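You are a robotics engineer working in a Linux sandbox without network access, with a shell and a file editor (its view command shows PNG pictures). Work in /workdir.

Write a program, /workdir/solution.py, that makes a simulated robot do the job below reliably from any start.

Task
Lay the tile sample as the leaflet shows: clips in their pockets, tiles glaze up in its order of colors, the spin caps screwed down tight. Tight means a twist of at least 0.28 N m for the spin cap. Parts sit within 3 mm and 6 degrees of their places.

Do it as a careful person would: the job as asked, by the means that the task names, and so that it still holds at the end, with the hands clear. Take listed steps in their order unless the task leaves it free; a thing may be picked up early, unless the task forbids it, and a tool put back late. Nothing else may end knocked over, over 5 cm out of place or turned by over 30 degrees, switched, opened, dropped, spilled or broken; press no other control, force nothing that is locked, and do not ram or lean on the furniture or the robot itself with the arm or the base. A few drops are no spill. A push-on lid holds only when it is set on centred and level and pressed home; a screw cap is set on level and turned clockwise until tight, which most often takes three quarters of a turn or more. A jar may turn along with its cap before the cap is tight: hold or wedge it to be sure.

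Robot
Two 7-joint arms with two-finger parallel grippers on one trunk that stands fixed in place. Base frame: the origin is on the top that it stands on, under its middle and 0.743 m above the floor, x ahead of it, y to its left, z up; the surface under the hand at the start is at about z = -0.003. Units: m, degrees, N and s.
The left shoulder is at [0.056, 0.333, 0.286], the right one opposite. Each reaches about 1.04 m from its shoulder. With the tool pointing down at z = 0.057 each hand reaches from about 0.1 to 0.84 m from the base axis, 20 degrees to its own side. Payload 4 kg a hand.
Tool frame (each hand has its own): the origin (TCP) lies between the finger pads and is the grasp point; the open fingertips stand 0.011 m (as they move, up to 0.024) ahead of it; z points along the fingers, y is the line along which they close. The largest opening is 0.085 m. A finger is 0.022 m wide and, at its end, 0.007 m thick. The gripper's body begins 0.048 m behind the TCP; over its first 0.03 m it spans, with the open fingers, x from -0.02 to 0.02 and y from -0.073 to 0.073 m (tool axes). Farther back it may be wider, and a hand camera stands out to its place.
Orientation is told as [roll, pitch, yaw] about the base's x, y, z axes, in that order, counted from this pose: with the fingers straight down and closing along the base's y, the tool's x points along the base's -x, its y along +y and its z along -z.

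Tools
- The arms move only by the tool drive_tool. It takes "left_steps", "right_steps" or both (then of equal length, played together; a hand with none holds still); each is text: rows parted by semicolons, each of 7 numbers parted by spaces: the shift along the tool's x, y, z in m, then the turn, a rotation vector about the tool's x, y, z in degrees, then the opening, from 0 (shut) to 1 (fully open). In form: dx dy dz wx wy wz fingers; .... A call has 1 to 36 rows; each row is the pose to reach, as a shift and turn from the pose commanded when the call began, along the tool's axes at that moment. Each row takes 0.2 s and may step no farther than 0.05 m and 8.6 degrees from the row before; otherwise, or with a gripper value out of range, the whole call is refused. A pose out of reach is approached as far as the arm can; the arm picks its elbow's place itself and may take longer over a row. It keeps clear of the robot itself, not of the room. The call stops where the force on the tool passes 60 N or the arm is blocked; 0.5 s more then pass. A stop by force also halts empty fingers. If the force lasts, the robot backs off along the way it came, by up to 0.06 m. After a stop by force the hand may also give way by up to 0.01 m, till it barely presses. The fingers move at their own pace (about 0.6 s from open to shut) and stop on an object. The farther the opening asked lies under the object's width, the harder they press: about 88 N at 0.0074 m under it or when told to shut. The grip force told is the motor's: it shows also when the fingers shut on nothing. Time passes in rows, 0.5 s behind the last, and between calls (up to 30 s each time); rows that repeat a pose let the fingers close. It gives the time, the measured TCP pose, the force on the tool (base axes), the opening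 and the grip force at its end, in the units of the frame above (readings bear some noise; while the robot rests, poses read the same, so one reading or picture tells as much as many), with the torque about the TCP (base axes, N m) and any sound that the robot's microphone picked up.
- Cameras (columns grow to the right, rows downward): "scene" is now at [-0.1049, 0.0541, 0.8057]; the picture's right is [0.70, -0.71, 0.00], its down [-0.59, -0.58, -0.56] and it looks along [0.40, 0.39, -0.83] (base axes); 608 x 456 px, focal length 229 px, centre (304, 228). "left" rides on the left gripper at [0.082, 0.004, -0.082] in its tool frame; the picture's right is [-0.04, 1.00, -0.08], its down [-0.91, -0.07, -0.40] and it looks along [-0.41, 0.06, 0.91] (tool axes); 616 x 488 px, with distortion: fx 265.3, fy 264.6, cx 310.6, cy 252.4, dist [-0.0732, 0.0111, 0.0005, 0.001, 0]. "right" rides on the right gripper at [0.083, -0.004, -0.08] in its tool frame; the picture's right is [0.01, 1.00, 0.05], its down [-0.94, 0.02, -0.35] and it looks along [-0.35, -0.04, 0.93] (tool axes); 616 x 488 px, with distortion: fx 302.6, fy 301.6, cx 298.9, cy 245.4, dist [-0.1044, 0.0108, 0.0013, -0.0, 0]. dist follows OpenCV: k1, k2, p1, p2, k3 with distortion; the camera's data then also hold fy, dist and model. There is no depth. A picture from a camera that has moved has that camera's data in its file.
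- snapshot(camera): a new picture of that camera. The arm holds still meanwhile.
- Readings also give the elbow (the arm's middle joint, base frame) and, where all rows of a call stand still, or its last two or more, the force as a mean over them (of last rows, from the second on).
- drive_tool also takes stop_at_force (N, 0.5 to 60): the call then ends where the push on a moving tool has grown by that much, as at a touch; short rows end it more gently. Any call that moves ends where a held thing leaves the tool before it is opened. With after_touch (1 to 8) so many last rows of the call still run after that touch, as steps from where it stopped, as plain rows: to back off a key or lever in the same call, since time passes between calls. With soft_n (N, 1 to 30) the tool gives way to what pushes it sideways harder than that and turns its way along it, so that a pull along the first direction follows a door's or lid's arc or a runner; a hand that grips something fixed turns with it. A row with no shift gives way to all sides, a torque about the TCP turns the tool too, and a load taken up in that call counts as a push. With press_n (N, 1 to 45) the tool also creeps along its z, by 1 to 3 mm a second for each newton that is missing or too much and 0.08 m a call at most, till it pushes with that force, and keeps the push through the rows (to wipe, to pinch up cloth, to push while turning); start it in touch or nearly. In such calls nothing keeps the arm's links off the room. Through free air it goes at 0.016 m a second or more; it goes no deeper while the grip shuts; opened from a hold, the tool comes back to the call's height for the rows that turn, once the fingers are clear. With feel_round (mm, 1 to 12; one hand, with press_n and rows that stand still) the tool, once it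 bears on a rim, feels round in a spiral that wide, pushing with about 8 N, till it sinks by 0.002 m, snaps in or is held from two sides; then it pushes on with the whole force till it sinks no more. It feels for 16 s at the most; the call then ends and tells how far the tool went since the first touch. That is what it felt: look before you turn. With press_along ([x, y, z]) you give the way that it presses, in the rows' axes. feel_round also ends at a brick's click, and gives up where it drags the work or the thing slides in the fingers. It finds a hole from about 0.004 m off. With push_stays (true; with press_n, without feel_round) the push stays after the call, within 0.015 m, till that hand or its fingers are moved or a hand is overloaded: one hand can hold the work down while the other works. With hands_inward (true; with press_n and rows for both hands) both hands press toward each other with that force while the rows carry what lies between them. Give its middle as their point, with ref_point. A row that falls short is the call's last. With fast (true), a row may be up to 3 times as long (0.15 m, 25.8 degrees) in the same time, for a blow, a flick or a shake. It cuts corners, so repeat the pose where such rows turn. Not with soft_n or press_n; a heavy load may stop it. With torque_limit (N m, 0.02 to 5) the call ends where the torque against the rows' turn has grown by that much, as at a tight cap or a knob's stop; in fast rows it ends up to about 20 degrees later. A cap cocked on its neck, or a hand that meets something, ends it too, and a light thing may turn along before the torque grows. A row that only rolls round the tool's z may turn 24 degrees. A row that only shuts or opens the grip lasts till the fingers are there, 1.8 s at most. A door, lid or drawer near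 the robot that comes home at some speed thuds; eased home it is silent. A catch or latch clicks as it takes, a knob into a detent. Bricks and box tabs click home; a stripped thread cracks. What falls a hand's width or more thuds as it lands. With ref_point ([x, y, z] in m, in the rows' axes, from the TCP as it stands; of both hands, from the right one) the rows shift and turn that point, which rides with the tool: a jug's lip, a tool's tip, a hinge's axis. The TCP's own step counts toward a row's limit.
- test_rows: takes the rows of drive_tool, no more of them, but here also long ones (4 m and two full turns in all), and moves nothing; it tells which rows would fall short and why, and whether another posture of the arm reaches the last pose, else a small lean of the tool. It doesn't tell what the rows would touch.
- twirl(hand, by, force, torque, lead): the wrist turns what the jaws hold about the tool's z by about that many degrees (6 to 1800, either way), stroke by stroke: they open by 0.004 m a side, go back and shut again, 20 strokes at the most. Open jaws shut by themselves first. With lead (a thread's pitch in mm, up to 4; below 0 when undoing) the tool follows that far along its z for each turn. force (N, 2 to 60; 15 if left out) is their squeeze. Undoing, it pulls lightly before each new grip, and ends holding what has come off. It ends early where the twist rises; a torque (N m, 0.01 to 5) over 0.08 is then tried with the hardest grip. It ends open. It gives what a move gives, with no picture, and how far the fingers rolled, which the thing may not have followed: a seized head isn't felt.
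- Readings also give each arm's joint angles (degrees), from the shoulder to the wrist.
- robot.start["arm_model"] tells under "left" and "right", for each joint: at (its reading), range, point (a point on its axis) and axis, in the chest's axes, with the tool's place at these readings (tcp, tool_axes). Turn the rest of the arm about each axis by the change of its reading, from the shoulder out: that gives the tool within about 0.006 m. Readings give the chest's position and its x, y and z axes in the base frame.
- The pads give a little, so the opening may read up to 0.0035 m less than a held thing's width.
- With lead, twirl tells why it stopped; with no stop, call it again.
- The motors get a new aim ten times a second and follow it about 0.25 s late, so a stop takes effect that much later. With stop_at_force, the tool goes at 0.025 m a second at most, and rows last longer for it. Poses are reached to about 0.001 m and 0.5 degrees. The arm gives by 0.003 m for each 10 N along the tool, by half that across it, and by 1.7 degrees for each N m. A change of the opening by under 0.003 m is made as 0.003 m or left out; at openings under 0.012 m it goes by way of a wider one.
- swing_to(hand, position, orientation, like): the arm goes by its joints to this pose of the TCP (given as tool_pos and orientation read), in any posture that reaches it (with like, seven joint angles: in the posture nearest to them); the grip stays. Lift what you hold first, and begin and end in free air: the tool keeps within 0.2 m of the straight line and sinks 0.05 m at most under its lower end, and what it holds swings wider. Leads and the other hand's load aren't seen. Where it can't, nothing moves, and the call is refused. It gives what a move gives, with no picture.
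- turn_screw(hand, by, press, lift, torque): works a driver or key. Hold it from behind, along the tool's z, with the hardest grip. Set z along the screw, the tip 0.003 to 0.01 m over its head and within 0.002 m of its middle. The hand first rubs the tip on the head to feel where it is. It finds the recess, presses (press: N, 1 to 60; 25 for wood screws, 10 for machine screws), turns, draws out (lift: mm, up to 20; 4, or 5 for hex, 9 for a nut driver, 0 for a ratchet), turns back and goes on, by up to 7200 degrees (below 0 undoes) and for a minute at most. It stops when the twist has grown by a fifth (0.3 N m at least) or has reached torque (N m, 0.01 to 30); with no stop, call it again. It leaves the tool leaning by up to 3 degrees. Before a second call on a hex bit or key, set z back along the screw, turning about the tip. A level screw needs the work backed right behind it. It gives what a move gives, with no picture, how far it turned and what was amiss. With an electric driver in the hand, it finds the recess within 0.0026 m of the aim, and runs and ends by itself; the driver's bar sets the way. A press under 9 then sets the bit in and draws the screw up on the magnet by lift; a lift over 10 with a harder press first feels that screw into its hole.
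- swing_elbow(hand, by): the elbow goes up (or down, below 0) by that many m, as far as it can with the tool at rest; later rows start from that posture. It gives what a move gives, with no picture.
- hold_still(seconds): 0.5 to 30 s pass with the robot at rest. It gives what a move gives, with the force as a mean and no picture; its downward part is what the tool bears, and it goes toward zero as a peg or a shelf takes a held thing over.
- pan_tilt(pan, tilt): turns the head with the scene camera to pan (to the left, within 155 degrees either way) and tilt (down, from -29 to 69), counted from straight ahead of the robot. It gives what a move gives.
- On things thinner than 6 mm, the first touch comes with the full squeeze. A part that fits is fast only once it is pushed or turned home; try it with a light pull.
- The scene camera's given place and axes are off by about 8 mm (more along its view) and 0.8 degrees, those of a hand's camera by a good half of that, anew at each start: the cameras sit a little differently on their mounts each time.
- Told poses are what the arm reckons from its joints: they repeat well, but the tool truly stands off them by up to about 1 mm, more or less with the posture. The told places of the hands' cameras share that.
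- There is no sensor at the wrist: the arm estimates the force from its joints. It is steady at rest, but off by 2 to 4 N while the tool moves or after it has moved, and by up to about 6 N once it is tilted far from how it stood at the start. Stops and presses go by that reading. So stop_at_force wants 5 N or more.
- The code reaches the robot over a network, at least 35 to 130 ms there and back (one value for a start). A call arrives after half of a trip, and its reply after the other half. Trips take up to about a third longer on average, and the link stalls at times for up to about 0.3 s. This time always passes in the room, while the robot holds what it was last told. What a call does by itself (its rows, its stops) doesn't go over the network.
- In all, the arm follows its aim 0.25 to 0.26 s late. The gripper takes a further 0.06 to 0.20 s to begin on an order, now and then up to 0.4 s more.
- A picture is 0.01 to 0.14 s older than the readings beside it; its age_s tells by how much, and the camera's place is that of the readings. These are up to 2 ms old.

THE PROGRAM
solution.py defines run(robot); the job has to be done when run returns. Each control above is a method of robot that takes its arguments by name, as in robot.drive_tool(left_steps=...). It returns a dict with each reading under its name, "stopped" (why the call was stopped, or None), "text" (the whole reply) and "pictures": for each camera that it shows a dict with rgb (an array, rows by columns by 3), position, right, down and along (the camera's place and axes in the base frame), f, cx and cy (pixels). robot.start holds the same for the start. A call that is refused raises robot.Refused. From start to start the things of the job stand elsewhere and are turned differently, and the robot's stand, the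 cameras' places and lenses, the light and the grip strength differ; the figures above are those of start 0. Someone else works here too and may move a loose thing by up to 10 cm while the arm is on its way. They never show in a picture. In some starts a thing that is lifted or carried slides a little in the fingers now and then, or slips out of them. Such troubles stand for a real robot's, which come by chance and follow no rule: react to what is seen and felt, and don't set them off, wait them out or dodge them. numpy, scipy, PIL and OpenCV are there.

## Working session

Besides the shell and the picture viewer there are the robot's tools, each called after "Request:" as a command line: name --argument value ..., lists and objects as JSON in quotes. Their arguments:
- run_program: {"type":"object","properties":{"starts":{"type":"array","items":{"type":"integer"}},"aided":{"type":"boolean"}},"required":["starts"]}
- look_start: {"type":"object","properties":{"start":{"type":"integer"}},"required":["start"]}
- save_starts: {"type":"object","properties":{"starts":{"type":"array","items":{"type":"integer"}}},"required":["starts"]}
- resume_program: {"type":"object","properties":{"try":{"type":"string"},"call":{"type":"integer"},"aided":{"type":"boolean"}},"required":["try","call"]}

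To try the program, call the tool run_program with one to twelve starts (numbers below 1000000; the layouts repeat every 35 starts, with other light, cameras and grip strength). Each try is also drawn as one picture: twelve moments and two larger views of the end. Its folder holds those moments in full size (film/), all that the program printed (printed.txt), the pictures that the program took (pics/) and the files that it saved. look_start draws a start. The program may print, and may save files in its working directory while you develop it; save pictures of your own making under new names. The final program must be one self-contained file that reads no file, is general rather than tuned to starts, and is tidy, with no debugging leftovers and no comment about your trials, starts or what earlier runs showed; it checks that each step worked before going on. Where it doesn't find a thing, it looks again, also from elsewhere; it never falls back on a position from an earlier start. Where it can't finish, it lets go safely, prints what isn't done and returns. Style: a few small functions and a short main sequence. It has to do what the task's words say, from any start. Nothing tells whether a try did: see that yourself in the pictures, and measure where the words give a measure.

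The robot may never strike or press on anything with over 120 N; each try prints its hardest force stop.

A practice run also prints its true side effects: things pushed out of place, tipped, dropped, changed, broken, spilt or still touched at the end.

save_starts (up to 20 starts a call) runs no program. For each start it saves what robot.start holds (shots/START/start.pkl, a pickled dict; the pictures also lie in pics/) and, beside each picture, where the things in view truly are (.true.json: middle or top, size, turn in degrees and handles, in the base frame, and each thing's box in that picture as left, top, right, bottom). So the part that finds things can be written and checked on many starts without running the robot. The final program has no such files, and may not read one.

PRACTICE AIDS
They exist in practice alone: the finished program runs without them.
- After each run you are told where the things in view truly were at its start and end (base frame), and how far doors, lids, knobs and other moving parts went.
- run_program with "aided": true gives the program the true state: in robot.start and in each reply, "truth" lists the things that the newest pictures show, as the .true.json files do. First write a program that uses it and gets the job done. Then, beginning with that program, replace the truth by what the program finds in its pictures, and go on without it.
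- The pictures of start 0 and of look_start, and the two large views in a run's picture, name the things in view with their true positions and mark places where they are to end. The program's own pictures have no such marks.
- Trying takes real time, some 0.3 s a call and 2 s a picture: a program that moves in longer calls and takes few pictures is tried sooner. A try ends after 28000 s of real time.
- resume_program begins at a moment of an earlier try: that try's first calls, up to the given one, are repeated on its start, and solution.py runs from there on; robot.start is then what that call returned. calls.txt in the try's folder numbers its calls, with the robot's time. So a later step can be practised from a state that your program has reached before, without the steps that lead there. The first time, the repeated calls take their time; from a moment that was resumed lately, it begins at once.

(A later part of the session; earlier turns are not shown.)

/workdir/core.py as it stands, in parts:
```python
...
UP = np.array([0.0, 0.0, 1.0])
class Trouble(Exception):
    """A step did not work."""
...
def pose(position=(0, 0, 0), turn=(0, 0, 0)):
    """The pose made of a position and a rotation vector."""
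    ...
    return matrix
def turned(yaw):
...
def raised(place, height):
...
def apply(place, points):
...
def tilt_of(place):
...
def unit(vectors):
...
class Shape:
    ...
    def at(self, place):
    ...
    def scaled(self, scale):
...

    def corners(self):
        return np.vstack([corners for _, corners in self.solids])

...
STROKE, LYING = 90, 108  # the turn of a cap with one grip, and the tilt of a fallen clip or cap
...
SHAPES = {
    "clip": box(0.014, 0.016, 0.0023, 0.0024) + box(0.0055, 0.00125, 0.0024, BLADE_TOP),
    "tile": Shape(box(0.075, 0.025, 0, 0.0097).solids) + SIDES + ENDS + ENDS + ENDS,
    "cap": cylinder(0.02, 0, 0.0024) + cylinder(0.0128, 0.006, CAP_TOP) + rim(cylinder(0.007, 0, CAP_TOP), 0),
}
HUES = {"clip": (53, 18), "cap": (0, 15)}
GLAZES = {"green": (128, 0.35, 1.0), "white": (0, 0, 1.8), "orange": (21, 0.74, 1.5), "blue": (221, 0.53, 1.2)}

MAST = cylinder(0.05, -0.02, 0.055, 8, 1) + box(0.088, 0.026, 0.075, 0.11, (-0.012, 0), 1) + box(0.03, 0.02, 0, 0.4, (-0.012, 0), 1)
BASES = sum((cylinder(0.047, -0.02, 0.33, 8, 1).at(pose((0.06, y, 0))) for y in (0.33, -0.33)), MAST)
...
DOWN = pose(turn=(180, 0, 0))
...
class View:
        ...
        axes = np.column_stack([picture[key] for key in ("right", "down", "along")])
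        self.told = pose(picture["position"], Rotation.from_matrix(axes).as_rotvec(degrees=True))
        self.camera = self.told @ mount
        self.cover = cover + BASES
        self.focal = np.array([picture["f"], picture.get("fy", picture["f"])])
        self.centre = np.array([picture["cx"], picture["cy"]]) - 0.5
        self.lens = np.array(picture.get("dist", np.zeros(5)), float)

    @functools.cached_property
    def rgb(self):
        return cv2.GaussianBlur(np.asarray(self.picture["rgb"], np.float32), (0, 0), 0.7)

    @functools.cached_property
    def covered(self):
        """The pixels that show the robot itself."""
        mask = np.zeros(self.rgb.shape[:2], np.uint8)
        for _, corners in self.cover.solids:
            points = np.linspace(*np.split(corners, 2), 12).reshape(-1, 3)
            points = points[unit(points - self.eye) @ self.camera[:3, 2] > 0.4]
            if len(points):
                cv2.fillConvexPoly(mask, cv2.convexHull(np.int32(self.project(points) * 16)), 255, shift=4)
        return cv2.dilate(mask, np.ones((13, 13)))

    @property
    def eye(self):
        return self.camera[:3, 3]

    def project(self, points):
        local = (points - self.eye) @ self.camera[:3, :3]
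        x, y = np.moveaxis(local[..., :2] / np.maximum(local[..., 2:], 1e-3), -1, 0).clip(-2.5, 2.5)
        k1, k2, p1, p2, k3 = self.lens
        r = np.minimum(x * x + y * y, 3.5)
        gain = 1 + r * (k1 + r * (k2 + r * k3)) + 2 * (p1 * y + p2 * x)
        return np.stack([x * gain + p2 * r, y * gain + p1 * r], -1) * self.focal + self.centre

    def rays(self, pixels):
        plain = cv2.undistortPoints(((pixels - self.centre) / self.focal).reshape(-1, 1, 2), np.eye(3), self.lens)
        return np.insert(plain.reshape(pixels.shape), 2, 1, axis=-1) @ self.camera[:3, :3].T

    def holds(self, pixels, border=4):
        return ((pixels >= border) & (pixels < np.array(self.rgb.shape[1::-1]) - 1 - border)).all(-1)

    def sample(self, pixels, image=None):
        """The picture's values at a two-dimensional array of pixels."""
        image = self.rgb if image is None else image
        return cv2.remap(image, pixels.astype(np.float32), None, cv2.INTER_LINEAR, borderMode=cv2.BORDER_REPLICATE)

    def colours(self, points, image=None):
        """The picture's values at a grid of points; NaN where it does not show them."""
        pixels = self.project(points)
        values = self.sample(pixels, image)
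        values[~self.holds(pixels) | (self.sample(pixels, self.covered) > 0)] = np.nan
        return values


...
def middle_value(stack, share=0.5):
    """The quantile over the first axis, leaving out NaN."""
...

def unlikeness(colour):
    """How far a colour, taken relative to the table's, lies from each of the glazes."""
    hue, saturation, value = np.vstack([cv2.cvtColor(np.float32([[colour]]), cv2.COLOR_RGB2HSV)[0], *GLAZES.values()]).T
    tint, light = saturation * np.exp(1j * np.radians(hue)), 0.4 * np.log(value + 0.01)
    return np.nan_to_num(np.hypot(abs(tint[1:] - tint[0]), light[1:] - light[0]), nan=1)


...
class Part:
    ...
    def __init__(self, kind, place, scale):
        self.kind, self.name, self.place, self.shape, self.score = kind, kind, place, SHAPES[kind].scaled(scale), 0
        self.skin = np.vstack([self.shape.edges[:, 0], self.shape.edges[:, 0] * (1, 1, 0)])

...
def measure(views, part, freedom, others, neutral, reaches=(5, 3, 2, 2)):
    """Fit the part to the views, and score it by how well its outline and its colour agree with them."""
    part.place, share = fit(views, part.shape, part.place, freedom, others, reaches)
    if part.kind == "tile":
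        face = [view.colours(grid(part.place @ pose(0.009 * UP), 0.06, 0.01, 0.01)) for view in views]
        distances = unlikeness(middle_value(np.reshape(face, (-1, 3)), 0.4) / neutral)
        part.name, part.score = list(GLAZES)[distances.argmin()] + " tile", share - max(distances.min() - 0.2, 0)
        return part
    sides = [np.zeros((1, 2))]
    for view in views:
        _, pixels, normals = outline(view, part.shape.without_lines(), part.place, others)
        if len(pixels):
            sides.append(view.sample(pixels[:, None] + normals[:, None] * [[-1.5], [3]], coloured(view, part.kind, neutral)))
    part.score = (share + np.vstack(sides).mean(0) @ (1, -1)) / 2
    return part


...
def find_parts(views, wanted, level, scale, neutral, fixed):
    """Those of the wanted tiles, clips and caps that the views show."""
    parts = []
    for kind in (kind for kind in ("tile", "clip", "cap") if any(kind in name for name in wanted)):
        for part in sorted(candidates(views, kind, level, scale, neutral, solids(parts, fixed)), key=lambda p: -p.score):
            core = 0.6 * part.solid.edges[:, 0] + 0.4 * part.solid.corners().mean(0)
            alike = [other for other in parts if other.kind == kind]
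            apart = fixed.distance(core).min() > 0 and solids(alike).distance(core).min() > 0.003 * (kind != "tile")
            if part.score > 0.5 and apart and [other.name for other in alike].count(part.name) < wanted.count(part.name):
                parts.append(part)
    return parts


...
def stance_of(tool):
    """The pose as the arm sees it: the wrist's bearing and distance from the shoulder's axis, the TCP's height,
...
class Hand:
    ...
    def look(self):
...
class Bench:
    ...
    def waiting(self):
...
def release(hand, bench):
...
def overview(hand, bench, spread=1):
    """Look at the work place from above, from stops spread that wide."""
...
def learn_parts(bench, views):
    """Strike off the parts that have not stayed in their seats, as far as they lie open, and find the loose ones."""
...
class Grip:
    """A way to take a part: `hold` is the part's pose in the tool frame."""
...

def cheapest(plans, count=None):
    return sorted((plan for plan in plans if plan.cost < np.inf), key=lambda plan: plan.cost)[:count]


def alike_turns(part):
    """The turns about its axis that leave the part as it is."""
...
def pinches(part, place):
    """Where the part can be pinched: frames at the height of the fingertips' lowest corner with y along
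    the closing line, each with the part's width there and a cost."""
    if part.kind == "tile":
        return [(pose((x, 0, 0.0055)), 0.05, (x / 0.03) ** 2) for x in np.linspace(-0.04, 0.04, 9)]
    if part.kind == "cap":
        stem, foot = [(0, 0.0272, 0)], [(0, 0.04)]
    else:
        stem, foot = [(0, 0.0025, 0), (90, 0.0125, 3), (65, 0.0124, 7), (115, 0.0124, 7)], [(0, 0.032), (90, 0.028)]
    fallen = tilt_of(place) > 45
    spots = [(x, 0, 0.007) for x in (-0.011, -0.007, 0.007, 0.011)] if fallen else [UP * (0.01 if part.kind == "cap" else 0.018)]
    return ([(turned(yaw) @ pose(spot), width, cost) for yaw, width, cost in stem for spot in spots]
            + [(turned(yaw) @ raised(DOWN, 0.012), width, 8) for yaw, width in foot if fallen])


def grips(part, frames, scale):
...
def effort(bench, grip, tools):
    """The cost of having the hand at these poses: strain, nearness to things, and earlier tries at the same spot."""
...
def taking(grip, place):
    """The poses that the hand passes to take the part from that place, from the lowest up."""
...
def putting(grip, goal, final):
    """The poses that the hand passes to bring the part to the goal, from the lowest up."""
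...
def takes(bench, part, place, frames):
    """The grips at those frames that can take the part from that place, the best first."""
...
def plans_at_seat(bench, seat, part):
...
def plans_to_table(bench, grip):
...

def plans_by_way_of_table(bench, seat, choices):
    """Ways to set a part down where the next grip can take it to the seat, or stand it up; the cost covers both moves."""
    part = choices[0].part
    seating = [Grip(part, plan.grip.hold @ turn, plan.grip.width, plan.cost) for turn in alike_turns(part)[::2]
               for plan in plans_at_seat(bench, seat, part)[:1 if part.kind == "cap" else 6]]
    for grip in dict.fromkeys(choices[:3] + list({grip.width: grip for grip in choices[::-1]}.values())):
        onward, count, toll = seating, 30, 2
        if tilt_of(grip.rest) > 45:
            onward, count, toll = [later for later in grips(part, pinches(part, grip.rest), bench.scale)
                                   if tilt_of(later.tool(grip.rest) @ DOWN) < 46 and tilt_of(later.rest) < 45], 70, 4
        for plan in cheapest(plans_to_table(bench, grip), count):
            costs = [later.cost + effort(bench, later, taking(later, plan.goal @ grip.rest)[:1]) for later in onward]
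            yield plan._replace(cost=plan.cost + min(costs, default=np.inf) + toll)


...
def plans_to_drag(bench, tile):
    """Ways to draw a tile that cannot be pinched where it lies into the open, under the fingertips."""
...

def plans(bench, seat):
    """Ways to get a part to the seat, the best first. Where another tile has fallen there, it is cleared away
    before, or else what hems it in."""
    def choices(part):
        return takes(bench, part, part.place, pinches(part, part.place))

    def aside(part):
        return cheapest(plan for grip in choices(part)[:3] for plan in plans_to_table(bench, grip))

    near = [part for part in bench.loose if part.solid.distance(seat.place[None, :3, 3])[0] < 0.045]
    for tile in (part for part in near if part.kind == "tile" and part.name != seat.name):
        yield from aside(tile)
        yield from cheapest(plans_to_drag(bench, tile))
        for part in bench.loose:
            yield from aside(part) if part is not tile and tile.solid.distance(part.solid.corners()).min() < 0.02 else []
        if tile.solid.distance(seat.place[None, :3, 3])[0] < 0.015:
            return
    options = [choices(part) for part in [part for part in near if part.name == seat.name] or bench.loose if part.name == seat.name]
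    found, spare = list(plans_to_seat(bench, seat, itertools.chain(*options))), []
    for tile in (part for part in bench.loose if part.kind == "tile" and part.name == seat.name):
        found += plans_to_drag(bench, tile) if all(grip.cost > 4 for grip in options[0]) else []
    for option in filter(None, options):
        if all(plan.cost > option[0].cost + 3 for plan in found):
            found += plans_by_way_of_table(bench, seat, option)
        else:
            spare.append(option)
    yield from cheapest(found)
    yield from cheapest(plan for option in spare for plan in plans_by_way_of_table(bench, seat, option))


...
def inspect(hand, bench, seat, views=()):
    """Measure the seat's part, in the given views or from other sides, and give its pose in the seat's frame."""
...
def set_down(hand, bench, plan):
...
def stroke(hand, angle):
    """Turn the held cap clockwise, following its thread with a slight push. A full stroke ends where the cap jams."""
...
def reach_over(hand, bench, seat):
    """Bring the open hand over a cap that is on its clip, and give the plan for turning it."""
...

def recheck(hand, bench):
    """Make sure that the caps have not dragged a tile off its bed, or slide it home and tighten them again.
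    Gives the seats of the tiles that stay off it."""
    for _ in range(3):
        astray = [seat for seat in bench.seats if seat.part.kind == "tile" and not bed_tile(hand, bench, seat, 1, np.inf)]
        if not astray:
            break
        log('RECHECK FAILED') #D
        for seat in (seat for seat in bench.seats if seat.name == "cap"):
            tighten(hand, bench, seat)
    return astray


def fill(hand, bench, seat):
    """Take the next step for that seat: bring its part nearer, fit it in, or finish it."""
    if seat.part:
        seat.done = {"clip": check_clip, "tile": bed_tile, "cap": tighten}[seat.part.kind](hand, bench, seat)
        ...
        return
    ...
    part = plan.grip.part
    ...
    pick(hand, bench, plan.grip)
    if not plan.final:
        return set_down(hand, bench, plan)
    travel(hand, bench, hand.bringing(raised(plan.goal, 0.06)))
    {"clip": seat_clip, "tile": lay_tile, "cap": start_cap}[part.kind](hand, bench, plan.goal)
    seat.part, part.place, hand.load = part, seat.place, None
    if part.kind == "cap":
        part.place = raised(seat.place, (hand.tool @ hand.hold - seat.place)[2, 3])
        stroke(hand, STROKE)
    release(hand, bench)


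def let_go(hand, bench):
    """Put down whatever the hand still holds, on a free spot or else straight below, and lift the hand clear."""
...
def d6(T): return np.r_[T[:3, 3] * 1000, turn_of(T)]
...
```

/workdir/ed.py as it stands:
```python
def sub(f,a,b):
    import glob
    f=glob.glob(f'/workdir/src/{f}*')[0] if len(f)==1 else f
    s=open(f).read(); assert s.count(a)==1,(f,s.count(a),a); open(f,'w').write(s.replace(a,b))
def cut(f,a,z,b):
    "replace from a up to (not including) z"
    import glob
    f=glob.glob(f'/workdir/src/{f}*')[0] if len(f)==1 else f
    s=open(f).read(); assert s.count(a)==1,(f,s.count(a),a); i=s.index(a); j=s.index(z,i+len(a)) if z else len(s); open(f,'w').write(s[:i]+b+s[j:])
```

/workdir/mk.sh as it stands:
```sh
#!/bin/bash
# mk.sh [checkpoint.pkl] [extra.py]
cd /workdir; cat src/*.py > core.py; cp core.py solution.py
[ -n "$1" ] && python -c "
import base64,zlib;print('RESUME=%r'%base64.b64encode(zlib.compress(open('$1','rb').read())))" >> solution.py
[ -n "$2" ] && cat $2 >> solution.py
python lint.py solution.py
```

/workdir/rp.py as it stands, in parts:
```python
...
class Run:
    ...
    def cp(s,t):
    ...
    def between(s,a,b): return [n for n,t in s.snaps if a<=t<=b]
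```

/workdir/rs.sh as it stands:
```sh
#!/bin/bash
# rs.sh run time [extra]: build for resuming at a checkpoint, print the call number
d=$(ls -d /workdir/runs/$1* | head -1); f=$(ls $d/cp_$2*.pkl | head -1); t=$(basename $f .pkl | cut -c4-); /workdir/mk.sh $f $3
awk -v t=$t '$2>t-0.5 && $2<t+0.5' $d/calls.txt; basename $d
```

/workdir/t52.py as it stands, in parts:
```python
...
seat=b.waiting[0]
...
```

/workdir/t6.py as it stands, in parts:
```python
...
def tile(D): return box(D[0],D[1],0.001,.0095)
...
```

```bash
cd /workdir && cat > e12.py <<'EOF'
from ed import *
sub('b','''"blue": (221, 0.53, 1.2)}
''','''"blue": (221, 0.53, 1.2)}
CLAY, FACE_DOWN = (39, 0.33, 1.73), "upturned tile"  # the colour of a tile's back, and the name of one that shows it
''')
sub('d','''def unlikeness(colour):
    """How far a colour, taken relative to the table's, lies from each of the glazes."""
    hue, saturation, value = np.vstack([cv2.cvtColor(np.float32([[colour]]), cv2.COLOR_RGB2HSV)[0], *GLAZES.values()]).T
''','''def unlikeness(colour, samples=GLAZES.values()):
    """How far a colour, taken relative to the table's, lies from each of the samples."""
    hue, saturation, value = np.vstack([cv2.cvtColor(np.float32([[colour]]), cv2.COLOR_RGB2HSV)[0], *samples]).T
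''')
sub('e','''        self.kind, self.name, self.place, self.shape, self.score = kind, kind, place, SHAPES[kind].scaled(scale), 0
''','''        self.kind, self.name, self.place, self.shape = kind, kind, place, SHAPES[kind].scaled(scale)
        self.score, self.colour = 0, None
''')
sub('e','''        distances = unlikeness(middle_value(np.reshape(face, (-1, 3)), 0.4) / neutral)
''','''        part.colour = middle_value(np.reshape(face, (-1, 3)), 0.4) / neutral
        distances = unlikeness(part.colour)
''')
sub('e','''            if part.score > 0.5 and apart and [other.name for other in alike].count(part.name) < wanted.count(part.name):
''','''            needed = [other.name for other in alike].count(part.name) < wanted.count(part.name)
            if kind == "tile" and unlikeness(part.colour, [CLAY])[0] < (0.17 if needed else 0.28):
                part.name, needed = FACE_DOWN, len(alike) < sum(kind in name for name in wanted)
            if part.score > 0.5 and apart and needed:
''')
cut('h','''    @functools.cached_property
    def stoop''','def cheapest','''    @property
    def turns_over(self):
        """Whether the hand has an upturned tile by one end, leaning far enough to stand it on the other."""
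        tool = inv(self.hold)
        return self.part.name == FACE_DOWN and abs(tool[0, 3]) > 0.045 and tool[0, 2] * np.sign(tool[0, 3]) < -0.7

    @functools.cached_property
    def stoop(self):
        """How the part is set down. An upturned tile leans on its end so that it tips glaze up; a clip or cap
        that is held from the side leans so that it falls upright, or else it lies."""
        if self.turns_over:
            end = np.sign(inv(self.hold)[0, 3])
            tilted = pose((0.075 * end, 0, 0), (0, -LYING * end, 0)) @ pose((0.075 * end, 0, 0))
            return raised(tilted, -self.part.shape.at(tilted).corners()[:, 2].min())
        lean = tilt_of(self.hold @ DOWN)
        angle = 0 if lean < 47 or self.part.kind == "tile" else lean - 28 if lean < 100 else LYING
        tilted = pose(turn=angle * unit(np.cross(UP, self.hold[2, :3])))
        return raised(tilted, -apply(tilted, self.part.skin)[:, 2].min())

    @property
    def rest(self):
        return self.stoop if tilt_of(self.stoop) > 90 and not self.turns_over else np.eye(4)


''')
sub('h','''        return [(pose((x, 0, 0.0055)), 0.05, (x / 0.03) ** 2) for x in np.linspace(-0.04, 0.04, 9)]
''','''        farthest = 5 if part.name == FACE_DOWN else 4
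        return [(pose((k / 100, 0, 0.0055)), 0.05, (k / 3) ** 2) for k in range(-farthest, farthest + 1)]
''')
cut('h','def plans_by_way_of_table','def corner','''def plans_to_regrip(bench, grip, onward, count, toll):
    """Ways to set the part down where one of the onward grips can take it; the cost covers both moves."""
    for plan in cheapest(plans_to_table(bench, grip), count):
        costs = [later.cost + effort(bench, later, taking(later, plan.goal @ grip.rest)[:1]) for later in onward]
        yield plan._replace(cost=plan.cost + min(costs, default=np.inf) + toll)


def plans_by_way_of_table(bench, seat, choices):
    """Ways to set a part down where the next grip can take it to the seat, or stand it up."""
    part = choices[0].part
    seating = [Grip(part, plan.grip.hold @ turn, plan.grip.width, plan.cost) for turn in alike_turns(part)[::2]
               for plan in plans_at_seat(bench, seat, part)[:1 if part.kind == "cap" else 6]]
    for grip in dict.fromkeys(choices[:3] + list({grip.width: grip for grip in choices[::-1]}.values())):
        if tilt_of(grip.rest) > 45:
            righting = [later for later in grips(part, pinches(part, grip.rest), bench.scale)
                        if tilt_of(later.tool(grip.rest) @ DOWN) < 46 and tilt_of(later.rest) < 45]
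            yield from plans_to_regrip(bench, grip, righting, 70, 4)
        else:
            yield from plans_to_regrip(bench, grip, seating, 30, 2)


''')
sub('h','''def plans(bench, seat):
''','''def plans_to_turn_over(bench, tile):
    """Ways to turn an upturned tile over, or else to bring it to where that can be done."""
    choices = takes(bench, tile, tile.place, pinches(tile, tile.place))
    turning = [grip for grip in choices if grip.turns_over]
    yield from cheapest(plan for grip in turning[:8] for plan in plans_to_table(bench, grip))[:100]
    turning = [grip for grip in grips(tile, pinches(tile, tile.place)[:1], bench.scale) if grip.turns_over]
    turning += [Grip(tile, turned(180) @ grip.hold, grip.width, grip.cost) for grip in turning]
    yield from cheapest(plan for grip in choices[:3] for plan in plans_to_regrip(bench, grip, turning, 50, 0))[:100]
    yield from cheapest(plans_to_drag(bench, tile))


def plans(bench, seat):
''')
sub('h','''    found, spare = list(plans_to_seat''','''    for tile in (part for part in bench.loose if part.name == FACE_DOWN and not options):
        yield from plans_to_turn_over(bench, tile)
    found, spare = list(plans_to_seat''')
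sub('i','''    if not plan.final:
        return set_down(hand, bench, plan)
''','''    if not plan.final:
        set_down(hand, bench, plan)
        if plan.grip.turns_over:
            learn_parts(bench, list(overview(hand, bench)))
        return
''')
sub('i','''        stroke(hand, STROKE)
    release(hand, bench)
''','''        stroke(hand, STROKE)
    release(hand, bench)
    if part.kind == "cap":
        check_tiles(hand, bench, seat)
''')
sub('i','''def recheck(hand, bench):
''','''def check_tiles(hand, bench, seat):
    """Make sure that the cap on that seat has not pushed the tiles beside it apart, or have all tiles bedded again."""
    reach_over(hand, bench, seat)
    view, beds = hand.look(), [bed for bed in bench.seats if "tile" in bed.name]
    offsets = [inspect(hand, bench, bed, [view]) for bed in beds if norm((bed.place - seat.place)[:2, 3]) < 0.07]
    if any(norm((offset @ (end, 0, 0, 1))[:2] - (end, 0)) > 0.004 for offset in offsets for end in (-0.057, 0.057)):
        for bed in beds:
            bed.done = False
        raise Trouble("a tile has been pushed off its place")


def recheck(hand, bench):
''')
EOF
python e12.py && ./mk.sh && cat t52.py && ls runs/045_start137/cp_*
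```

```text
from rp import *
r=Run('038_start46'); print([f.split('cp_')[1] for f in r.cps][-12:])
h,b=r.cp(1040); b.tried=[]
seat=b.waiting[0]
for p in b.loose: print(p.name, d6(inv(seat.place)@p.place))
for k in range(5):
    t0=time.time()
    P=list(itertools.islice(plans(b,seat),1))
    if not P: print('none'); break
    c,g,goal,fin=P[0]; print(g.part.name,round(g.width,4),fin,round(g.cost,1),round(c,1),d6(inv(g.part.place)@goal),round(time.time()-t0))
    if fin: break
    g.part.place=goal
runs/045_start137/cp_205.40.pkl
runs/045_start137/cp_288.10.pkl
runs/045_start137/cp_290.70.pkl
runs/045_start137/cp_390.70.pkl
runs/045_start137/cp_472.00.pkl
runs/045_start137/cp_474.30.pkl
runs/045_start137/cp_539.50.pkl
runs/045_start137/cp_543.10.pkl
runs/045_start137/cp_655.20.pkl
runs/045_start137/cp_741.20.pkl
runs/045_start137/cp_835.80.pkl
```

```bash
cd /workdir && cat > e13.py <<'EOF'
from ed import *
sub('h','''    turning += [Grip(tile, turned(180) @ grip.hold, grip.width, grip.cost) for grip in turning]
''','')
cut('i','def check_tiles','def recheck','''def check_tiles(hand, bench, seat):
    """Make sure that the cap on that seat has not pushed the tiles beside it apart; else all tiles are bedded again."""
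    reach_over(hand, bench, seat)
    view, beds = hand.look(), [bed for bed in bench.seats if "tile" in bed.name]
    for bed in beds:
        bed.done = False
    for bed in (bed for bed in beds if norm((bed.place - seat.place)[:2, 3]) < 0.07):
        offset = inspect(hand, bench, bed, [view])
        if any(norm((apply(offset, end) - end)[:2]) > 0.004 for end in ((-0.057, 0, 0), (0.057, 0, 0))):
            raise Trouble(f"the {bed.name} has been pushed off its place")
    for bed in beds:
        bed.done = True


''')
EOF
python e13.py && ./mk.sh && cat > t59.py <<'EOF'
from rp import *
r=Run('045_start137'); h,b=r.cp(680); b.tried=[]
V=[r.view(n) for n in r.between(575,656)]
learn_parts(b,V)
for p in b.loose: print(p.name, round(p.score,2), d6(p.place))
seat=b.waiting[0]; t0=time.time()
for c,g,goal,fin in itertools.islice(plans(b,seat),0,300,12):
    print(g.part.name,g.turns_over,round(g.width,4),fin,round(g.cost,1),round(c,1),d6(inv(g.hold))[:3],d6(goal),stance_of(g.tool(g.part.place))*(1,1e3,1e3,1,1,1),stance_of(putting(g,goal,fin)[0])*(1,1e3,1e3,1,1,1),round(time.time()-t0))
EOF
python t59.py
```

```text
white tile 1.0 [439.86 567.42  -3.11   0.    -0.    91.82]
orange tile 1.0 [537.91 547.7   -3.33   0.    -0.    85.77]
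blue tile 1.0 [364.53 528.14  -2.92  -0.     0.    76.35]
upturned tile 0.87 [326.63 618.56  -2.87   0.     0.    70.87]
cap 0.97 [234.49  -1.42  -2.8    0.    -0.    29.69]
cap 0.96 [383.57 -45.36  -2.85   0.    -0.    16.77]
cap 0.93 [439.08 185.87  -2.78  -0.     0.    18.94]
upturned tile False 0.0465 False 0.3 8.6 [ 8.23  0.   27.92] [405.27  73.41  -2.78   0.     0.     0.  ] [ 44.29 351.65  25.05  26.58   4.47  -8.94] [-40.56 394.57  25.14  40.56   6.5   -7.6 ] 4
upturned tile False 0.0465 False 0.1 9.8 [10.    0.   26.33] [232.37 572.32  -2.82   0.     0.   120.  ] [ 47.83 402.07  23.46  23.04   0.     0.  ] [ 56.3  301.67  23.52  63.7   -0.    -0.  ] 4
upturned tile False 0.0465 False 0.1 10.3 [10.    0.   26.33] [258.04 630.12  -2.88   0.     0.   140.  ] [ 47.83 402.07  23.46  23.04   0.     0.  ] [ 58.16 360.86  23.46  81.84  -0.    -0.  ] 4
upturned tile False 0.0465 False 0.1 10.6 [10.    0.   26.33] [172.65 578.08  -2.75   0.     0.   120.  ] [ 47.83 402.07  23.46  23.04   0.     0.  ] [ 67.25 278.4   23.58  52.75  -0.    -0.  ] 4
upturned tile False 0.0465 False 0.3 11.0 [ 8.23  0.   27.92] [258.04 630.12  -2.88   0.     0.   100.  ] [ 44.29 351.65  25.05  26.58   4.47  -8.94] [ 51.11 328.01  25.05  48.89   7.53  -6.57] 4
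upturned tile False 0.0465 False 0.1 11.7 [10.    0.   26.33] [289.66 124.75  -2.67   0.     0.    40.  ] [ 47.83 402.07  23.46  23.04   0.     0.  ] [-39.96 309.6   23.66  79.96  -0.    -0.  ] 4
upturned tile False 0.0465 False 0.3 12.5 [ 8.23  0.   27.92] [289.66 124.75  -2.67   0.     0.    40.  ] [ 44.29 351.65  25.05  26.58   4.47  -8.94] [-50.29 304.86  25.25  90.29  10.     0.05] 4
upturned tile False 0.0465 False 0.2 13.5 [ 9.11  0.   27.21] [289.66 124.75  -2.67   0.     0.     0.  ] [ 46.17 376.58  24.34  24.7    2.09  -4.54] [-44.1  294.93  24.54  44.1    3.48  -3.59] 4
upturned tile False 0.0465 False 0.3 14.4 [ 8.23  0.   27.92] [289.66 124.75  -2.67   0.     0.   -80.  ] [ 44.29 351.65  25.05  26.58   4.47  -8.94] [-35.88 273.7   25.25 -44.12  -6.96  -7.18] 4
upturned tile False 0.0 False 0.0 2.9 [ 0.   0.  33.3] [288.84 631.67  -2.87   0.     0.    70.87] [ 47.26 392.88  30.43   3.61   0.     0.  ] [ 52.82 378.64  30.43  -1.95   0.     0.  ] 12
upturned tile False 0.0 False 0.1 3.0 [ 1.13  0.   34.17] [310.24 571.32  -2.87   0.     0.    70.87] [ 48.8  418.79  31.3   22.07  -1.88   4.63] [ 45.91 372.93  31.3   24.95  -2.11   4.53] 12
upturned tile False 0.0 False 0.1 3.1 [-0.2   1.12 34.17] [291.35 577.88  -2.87   0.     0.    70.87] [ 50.81 378.05  31.3  -59.94  -4.33  -2.5 ] [ 51.1  324.23  31.3  -60.23  -4.34  -2.48] 12
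upturned tile False 0.0 False 0.1 3.3 [-0.   0.  33.3] [291.35 577.88  -2.87   0.     0.    70.87] [ 47.26 392.88  30.43  83.61   0.     0.  ] [ 46.98 339.06  30.43  83.89   0.     0.  ] 12
upturned tile False 0.0 False 0.0 3.4 [ 0.   0.  33.3] [274.96 530.64  -2.87   0.     0.    70.87] [ 47.26 392.88  30.43   3.61   0.     0.  ] [ 43.03 294.05  30.43   7.84   0.     0.  ] 12
upturned tile False 0.0 False 0.1 3.5 [ 1.13  0.   34.17] [293.86 524.08  -2.87   0.     0.    70.87] [ 48.8  418.79  31.3   22.07  -1.88   4.63] [ 42.23 328.27  31.3   28.64  -2.4    4.39] 12
upturned tile False 0.0 False 0.1 3.8 [-0.   0.  33.3] [256.07 537.19  -2.87   0.     0.    70.87] [ 47.26 392.88  30.43  43.61   0.     0.  ] [ 46.58 285.26  30.43  44.29   0.     0.  ] 12
upturned tile False 0.0 False 0.0 4.3 [ 0.   0.  33.3] [218.27 550.3   -2.87   0.     0.    70.87] [ 47.26 392.88  30.43 -36.39   0.     0.  ] [ 54.3  271.26  30.43 -43.43   0.     0.  ] 12
upturned tile False 0.0 False 0.1 4.9 [ 1.13  0.   34.17] [239.68 489.95  -2.87   0.     0.    70.87] [ 48.8  418.79  31.3   22.07  -1.88   4.63] [ 44.64 265.45  31.3   26.23  -2.21   4.49] 12
```

```bash
cd /workdir && cat > t59.py <<'EOF'
from rp import *
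r=Run('045_start137'); h,b=r.cp(680); b.tried=[]
V=[r.view(n) for n in r.between(575,656)]
learn_parts(b,V)
seat=b.waiting[0]; t0=time.time()
p=next(plans(b,seat)); p.grip.part.place=p.goal
for c,g,goal,fin in itertools.islice(plans(b,seat),0,100,12):
    print(g.turns_over,round(g.cost,1),round(c,1),d6(inv(g.hold))[:3],d6(goal)[[0,1,5]],(stance_of(g.tool(g.part.place))*(1,1e3,1e3,1,1,1)).round(),(stance_of(putting(g,goal,fin)[0])*(1,1e3,1e3,1,1,1)).round(),round(time.time()-t0))
EOF
python t59.py; cat > x_relearn.py <<'EOF'
def prelude(hand, bench):
    bench.tried = []
    learn_parts(bench, list(overview(hand, bench)))
EOF
./rs.sh 045_start137 655 x_relearn.py
```

```text
True 5.8 12.6 [-47.22   0.    27.9 ] [269.76 126.67   0.  ] [-73. 269.  25.  73.  43. -13.] [-23. 517. 103.  23. -25.  58.] 11
True 5.8 13.0 [-47.22   0.    27.9 ] [234.29 592.23  80.  ] [-73. 269.  25.  73.  43. -13.] [ 67. 568. 103.  13. -14.  61.] 11
True 5.8 13.2 [-47.22   0.    27.9 ] [234.29 592.23 -40.  ] [-73. 269.  25.  73.  43. -13.] [ 14. 388. 103. -54.  51.  37.] 11
True 5.8 13.5 [-47.22   0.    27.9 ] [259.96 650.03 180.  ] [-73. 269.  25.  73.  43. -13.] [101. 327. 103.  79. -62.  13.] 11
True 5.8 13.9 [-47.22   0.    27.9 ] [385.36  75.33  80.  ] [-73. 269.  25.  73.  43. -13.] [  1. 371. 103.  79. -62.  12.] 11
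True 7.3 14.3 [-57.22   0.    27.9 ] [269.76 126.67 -80.  ] [-75. 266.  25.  75.  43. -12.] [-61. 533. 112. -19.  20.  60.] 11
True 7.3 14.4 [-57.22   0.    27.9 ] [325.64  81.09  60.  ] [-75. 266.  25.  75.  43. -12.] [ -2. 400. 112.  62. -56.  29.] 11
True 7.3 14.7 [-57.22   0.    27.9 ] [234.29 592.23 140.  ] [-75. 266.  25.  75.  43. -12.] [ 94. 436. 112.  46. -45.  44.] 11
True 7.3 14.9 [-57.22   0.    27.9 ] [259.96 650.03 140.  ] [-75. 266.  25.  75.  43. -12.] [ 91. 492. 112.  49. -48.  41.] 11
489 655.2 s swing_to
045_start137
```

Request:
resume_program --try "045_start137" --call 489

```text
start 137: the program ran to its end; ended at 2534 s after 1304 calls; force stops 0; side effects: none; picture: runs/050_start137/film.png
truly, at the start (base frame, m): green sample tile middle [0.26, 0.582, 0.002], turned 111.0 degrees; white sample tile middle [0.441, 0.568, 0.002], turned 92.0 degrees; orange sample tile middle [0.539, 0.549, 0.002], turned -94.0 degrees; blue sample tile middle [0.353, 0.532, 0.002], turned -101.0 degrees; leveling clip middle [0.435, 0.078, 0.019], turned 178.0 degrees; leveling clip middle [0.177, 0.259, 0.019], turned -24.0 degrees; leveling clip middle [0.204, 0.195, 0.019], turned 29.0 degrees; spin cap middle [0.385, -0.045, 0.01], turned 128.0 degrees; spin cap middle [0.44, 0.186, 0.01], turned 142.0 degrees; spin cap middle [0.236, -0.001, 0.01], turned -170.0 degrees; gooseneck spout middle [0.461, -0.093, 0.105], turned 175.0 degrees; soap pump middle [0.355, -0.116, 0.042], turned -165.0 degrees; blue valve cartridge middle [0.291, -0.131, 0.036], turned -95.0 degrees; red valve cartridge middle [0.232, -0.125, 0.036], turned -95.0 degrees; tile leaflet middle [0.629, 0.195, 0.125], turned -98.0 degrees
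truly, at the end (base frame, m): green sample tile middle [0.464, 0.31, 0.016], turned 84.0 degrees; white sample tile middle [0.414, 0.314, 0.016], turned 86.0 degrees; orange sample tile middle [0.364, 0.32, 0.016], turned -96.0 degrees; blue sample tile middle [0.314, 0.324, 0.016], turned -95.0 degrees; leveling clip middle [0.443, 0.349, 0.03], turned -96.0 degrees; leveling clip middle [0.343, 0.358, 0.03], turned 81.0 degrees; leveling clip middle [0.386, 0.279, 0.03], turned -99.0 degrees; spin cap middle [0.343, 0.358, 0.032], turned -41.0 degrees; spin cap middle [0.443, 0.349, 0.032], turned -119.0 degrees; spin cap middle [0.386, 0.279, 0.032], turned -59.0 degrees; tile leaflet middle [0.629, 0.195, 0.125], turned -98.0 degrees; spout ring middle [0.195, -0.664, 0.008], turned -95.0 degrees; trim bell middle [0.285, -0.673, 0.015], turned -95.0 degrees; trim bell middle [0.374, -0.682, 0.015], turned -95.0 degrees
Looking again, as the upturned tile has slipped.
Looking again, as stopped in row 7 (left hand): the held thing left the tool; the commanded pose is now the measured one.
Looking again, as stopped in row 10 (left hand): the held thing left the tool; the commanded pose is now the measured one.
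The tile sample is laid and the caps are tight.
```

```bash
cd /workdir && head -64 runs/050_start137/log.txt | cut -c1-200; grep -n "AFTER.*tile" runs/050_start137/log.txt | cut -c1-100 | tail -12
```

```text
  still clip 0.79 [0.3 -0.4 -0.2 0.4 -0.2 0.2]
  still clip 0.8 [-0.7 -0.2 -0.2 -0.1 -0.1 -0.1]
  still clip 0.82 [-0.2 0.1 -0.2 -0.2 -0.1 1.6]
parts bl 1.00 wh 1.00 or 1.00 up 0.88 ca 0.97 ca 0.96 ca 0.94
PLAN fetch upturned tile STAGE 0.3 8.6 w 0.0465 pitch -10 [44.3 351.8 25.1 26.6 4.5 -8.9] [-40.6 394.6 25.1 40.6 6.5 -7.6] 741.5 real 504
  seen white tile 0.88 [0.1 -0.2 0.1 0.0 0.0 0.1]
  seen white tile 0.88 [-0.1 -0.2 0.1 0.0 0.0 0.0]
  gripped 0.0464 0.0465 [1.2 0.4 -0.1 0.2 -0.2 -0.0] [0.4, -2.2, 1.3]
  held? 0.11 0.0365
TROUBLE the upturned tile has slipped 770.8
let go 0.0365 0.1 [-0.1, -1.5, 0.6] [326.0 615.0 94.0] 770.8
  still clip 0.8 [0.3 -0.3 -0.3 0.3 -0.0 0.1]
  still clip 0.8 [-0.7 -0.1 -0.3 -0.1 -0.2 -0.1]
  still clip 0.82 [-0.2 0.2 -0.3 0.1 -0.0 1.7]
parts wh 1.00 or 1.00 bl 1.00 up 0.89 ca 0.97 ca 0.96 ca 0.94
PLAN fetch upturned tile STAGE 16.8 24.5 w 0.0465 pitch 45 [61.9 630.1 25.1 11.2 -8.8 44.1] [0.9 299.3 102.7 -80.9 -62.2 -10.0] 864.4 real 601
  seen white tile 0.84 [0.4 -0.4 0.1 0.0 0.0 0.1]
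  seen white tile 0.86 [-0.4 -0.2 0.1 0.0 0.0 -0.1]
  gripped 0.0464 0.0465 [-0.1 0.3 -0.6 -0.3 -0.4 -0.0] [-0.9, -0.2, -0.1]
  held 0.9 [-5.7 -0.0 5.3 0.2 0.4 0.0] 7.7 0.0464 SLID
  still clip 0.8 [0.4 -0.7 -0.4 0.4 0.0 0.2]
  still clip 0.8 [-0.6 -0.6 -0.3 -0.1 -0.1 -0.1]
  still clip 0.82 [-0.1 -0.2 -0.4 -0.2 -0.0 1.6]
parts wh 1.00 or 1.00 bl 1.00 gr 0.98 ca 0.98 ca 0.97 ca 0.94
PLAN fetch green tile final 4.6 5.0 w 0.0465 pitch 10 [-34.4 412.8 25.2 134.6 -7.1 -7.0] [6.2 412.2 46.6 78.3 -9.8 2.1] 997.0 real 717
  seen green tile 1.0 [0.3 -0.2 -0.0 0.0 -0.0 0.0]
  seen green tile 0.97 [0.0 -0.3 -0.1 -0.0 -0.0 -0.1]
  gripped 0.0464 0.0465 [-0.3 -0.2 0.1 0.3 0.1 -0.1] [-0.1, -1.0, 0.4]
  held 0.97 [-0.2 -0.1 0.1 -0.0 0.0 -0.2] 0.5 0.0464 
  held 0.98 [-0.9 -0.0 1.2 0.0 3.4 0.0] 5.8 0.0464 SLID
  square [-0.0 -0.0 13.1 0.2 0.1 0.2]
  touch [0.4 -0.1 -0.4 -0.1 0.0 -0.2] [0.1, -0.4, 0.5]
  AFTER green tile 1.0 [0.3 0.2 -0.2 -0.0 -0.1 -0.2]
  probe -0.1 [-0.0 -0.0 0.0]
  probe 0.0 [0.0 -0.0 -0.0]
PLAN fetch white tile final 0.1 0.3 w 0.0465 pitch 5 [35.0 463.1 24.1 56.8 -4.2 2.7] [1.9 356.6 46.0 82.6 -5.0 0.7] 1073.5 real 782
  seen white tile 1.0 [1.0 -0.3 0.1 0.0 0.0 0.1]
  seen white tile 1.0 [-0.2 0.1 0.1 0.0 0.0 -0.1]
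  gripped 0.0467 0.0465 [0.3 0.2 -0.3 -0.1 0.2 0.2] [-0.1, -1.0, -0.7]
  held 0.91 [-0.2 -0.0 -0.7 0.0 0.2 -0.2] 1.0 0.0467 
  held 0.9 [-1.0 0.0 2.8 0.1 3.5 0.5] 7.1 0.0461 SLID
  square [-0.3 -0.2 12.7 -0.1 -0.1 0.1]
  touch [0.3 0.8 0.9 -0.1 -0.0 0.1] [-0.7, -1.2, -0.3]
  AFTER white tile 1.0 [0.3 1.4 0.5 0.1 0.0 1.3]
  probe -0.4 [-0.0 -0.0 0.0]
  probe 0.0 [-0.0 -0.0 0.0]
PLAN fetch orange tile final 0.1 0.3 w 0.0465 pitch 5 [27.1 539.5 23.9 58.7 -4.3 2.6] [3.1 307.1 46.0 81.4 -5.0 0.8] 1143.1 real 846
  seen orange tile 1.0 [0.5 0.0 0.1 0.0 0.0 -0.0]
  seen orange tile 0.97 [0.3 -0.3 0.1 0.0 0.0 -0.0]
  gripped 0.0464 0.0465 [-0.1 0.4 -0.3 0.2 -0.2 0.1] [-0.1, -1.3, -0.9]
   ! stopped in row 7 (left hand): the held thing left the tool; the commanded pose is now the measured one 
TROUBLE stopped in row 7 (left hand): the held thing left the tool; the commanded pose is now the measured one 1172.3
let go 0.0368 0.0 [-0.3, -1.2, -0.1] [540.5 555.5 94.6] 1172.3
  still clip 0.8 [-0.3 0.2 -0.2 0.5 0.0 1.8]
parts or 1.00 bl 1.00 ca 0.97 ca 0.97 ca 0.93
PLAN fetch orange tile final 0.8 1.9 w 0.0465 pitch 20 [34.2 588.3 25.6 50.7 -15.5 12.7] [17.2 329.3 47.6 67.3 -18.5 7.8] 1273.8 real 951
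  seen orange tile 1.0 [1.0 -0.7 0.1 0.0 0.0 0.2]
  seen orange tile 0.99 [-0.0 -0.1 0.1 0.0 0.0 0.1]
  gripped 0.0464 0.0465 [-0.3 0.2 0.1 -0.1 -0.2 0.1] [-0.8, -1.5, -1.4]
  held 0.99 [-0.2 0.0 -0.5 0.0 -0.2 -0.1] 0.9 0.0464 
  held 0.98 [0.1 -0.2 -0.3 0.1 -0.1 -0.1] 0.5 0.0464 
  square [-0.7 0.2 13.2 -0.2 0.2 0.0]
  touch [-0.1 -0.1 4.5 -0.3 -0.1 0.0] [-0.4, 0.4, -1.5]
  AFTER orange tile 0.98 [0.0 -0.0 0.3 0.1 0.1 -0.2]
64:  AFTER orange tile 0.98 [0.0 -0.0 0.3 0.1 0.1 -0.2]
75:  AFTER blue tile 0.98 [0.1 -0.0 0.4 -0.0 0.0 -0.1]
86:  AFTER green tile 0.98 [0.2 -0.5 0.0 0.1 -0.0 -0.0]
87:  AFTER white tile 1.0 [0.3 0.3 0.2 0.2 0.1 1.1]
131:  AFTER white tile 1.0 [0.0 -0.8 0.4 0.4 -0.0 2.0]
132:  AFTER orange tile 1.0 [0.8 0.7 0.2 0.2 0.2 -0.1]
167:  AFTER orange tile 1.0 [0.4 0.6 0.4 0.3 0.1 0.3]
168:  AFTER blue tile 0.96 [-0.5 0.4 0.1 -0.0 -0.1 -0.1]
193:  AFTER green tile 1.0 [0.5 0.5 -0.1 0.1 -0.2 -0.2]
196:  AFTER white tile 1.0 [-0.5 0.3 0.8 0.3 -0.1 1.5]
199:  AFTER orange tile 0.99 [-0.0 0.2 0.3 0.3 0.4 -0.3]
202:  AFTER blue tile 1.0 [1.4 0.4 0.5 -0.0 0.2 0.2]
```

```bash
cd /workdir && cp -r src src_v38 && cat > x_ct.py <<'EOF'
def prelude(hand, bench):
    check_tiles(hand, bench, bench.seats[-1])
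EOF
./rs.sh 045_start103 1311 x_ct.py
```

```text
923 1311.1 s drive_tool
045_start103
```

Request:
resume_program --try "045_start103" --call 923

```text
start 103: the program ran to its end; ended at 2603 s after 751 calls; force stops 0; side effects: none; picture: runs/051_start103/film.png
truly, at the start (base frame, m): green sample tile middle [0.362, 0.617, 0.004], turned -82.0 degrees; white sample tile middle [0.285, 0.549, 0.004], turned 98.0 degrees; orange sample tile middle [0.134, 0.569, 0.004], turned -80.0 degrees; blue sample tile middle [0.449, 0.584, 0.004], turned 89.0 degrees; leveling clip middle [0.209, 0.219, 0.022], turned -121.0 degrees; leveling clip middle [0.311, 0.143, 0.022], turned 120.0 degrees; leveling clip middle [0.284, 0.237, 0.022], turned 19.0 degrees; spin cap middle [0.36, 0.252, 0.012], turned -22.0 degrees; spin cap middle [0.105, 0.242, 0.012], turned 44.0 degrees; spin cap middle [0.283, 0.039, 0.012], turned -45.0 degrees; gooseneck spout middle [0.454, -0.032, 0.106], turned -178.0 degrees; soap pump middle [0.353, -0.069, 0.043], turned -158.0 degrees; blue valve cartridge middle [0.291, -0.092, 0.037], turned -88.0 degrees; red valve cartridge middle [0.231, -0.094, 0.037], turned -88.0 degrees; tile leaflet middle [0.595, 0.367, 0.131], turned -88.0 degrees; bonnet nut middle [0.186, -0.195, 0.006], turned -135.0 degrees
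truly, at the end (base frame, m): green sample tile middle [0.411, 0.368, 0.02], turned -88.0 degrees; white sample tile middle [0.357, 0.366, 0.02], turned 93.0 degrees; orange sample tile middle [0.301, 0.364, 0.02], turned -89.0 degrees; blue sample tile middle [0.241, 0.361, 0.02], turned 94.0 degrees; leveling clip middle [0.274, 0.403, 0.034], turned -89.0 degrees; leveling clip middle [0.383, 0.407, 0.036], turned -92.0 degrees; leveling clip middle [0.331, 0.323, 0.035], turned -90.0 degrees; spin cap middle [0.331, 0.323, 0.037], turned -31.0 degrees; spin cap middle [0.274, 0.403, 0.049], turned 97.0 degrees; spin cap middle [0.383, 0.407, 0.039], turned -44.0 degrees; tile leaflet middle [0.595, 0.367, 0.131], turned -88.0 degrees; spout ring middle [0.266, -0.633, 0.008], turned -88.0 degrees; trim bell middle [0.356, -0.63, 0.015], turned -88.0 degrees
Looking again, as the blue tile has been pushed off its place.
Looking again, as there is no way to fetch the part.
Looking again, as there is no way to fetch the part.
Looking again, as there is no way to fetch the part.
Not in place: white tile, orange tile, blue tile, cap
```

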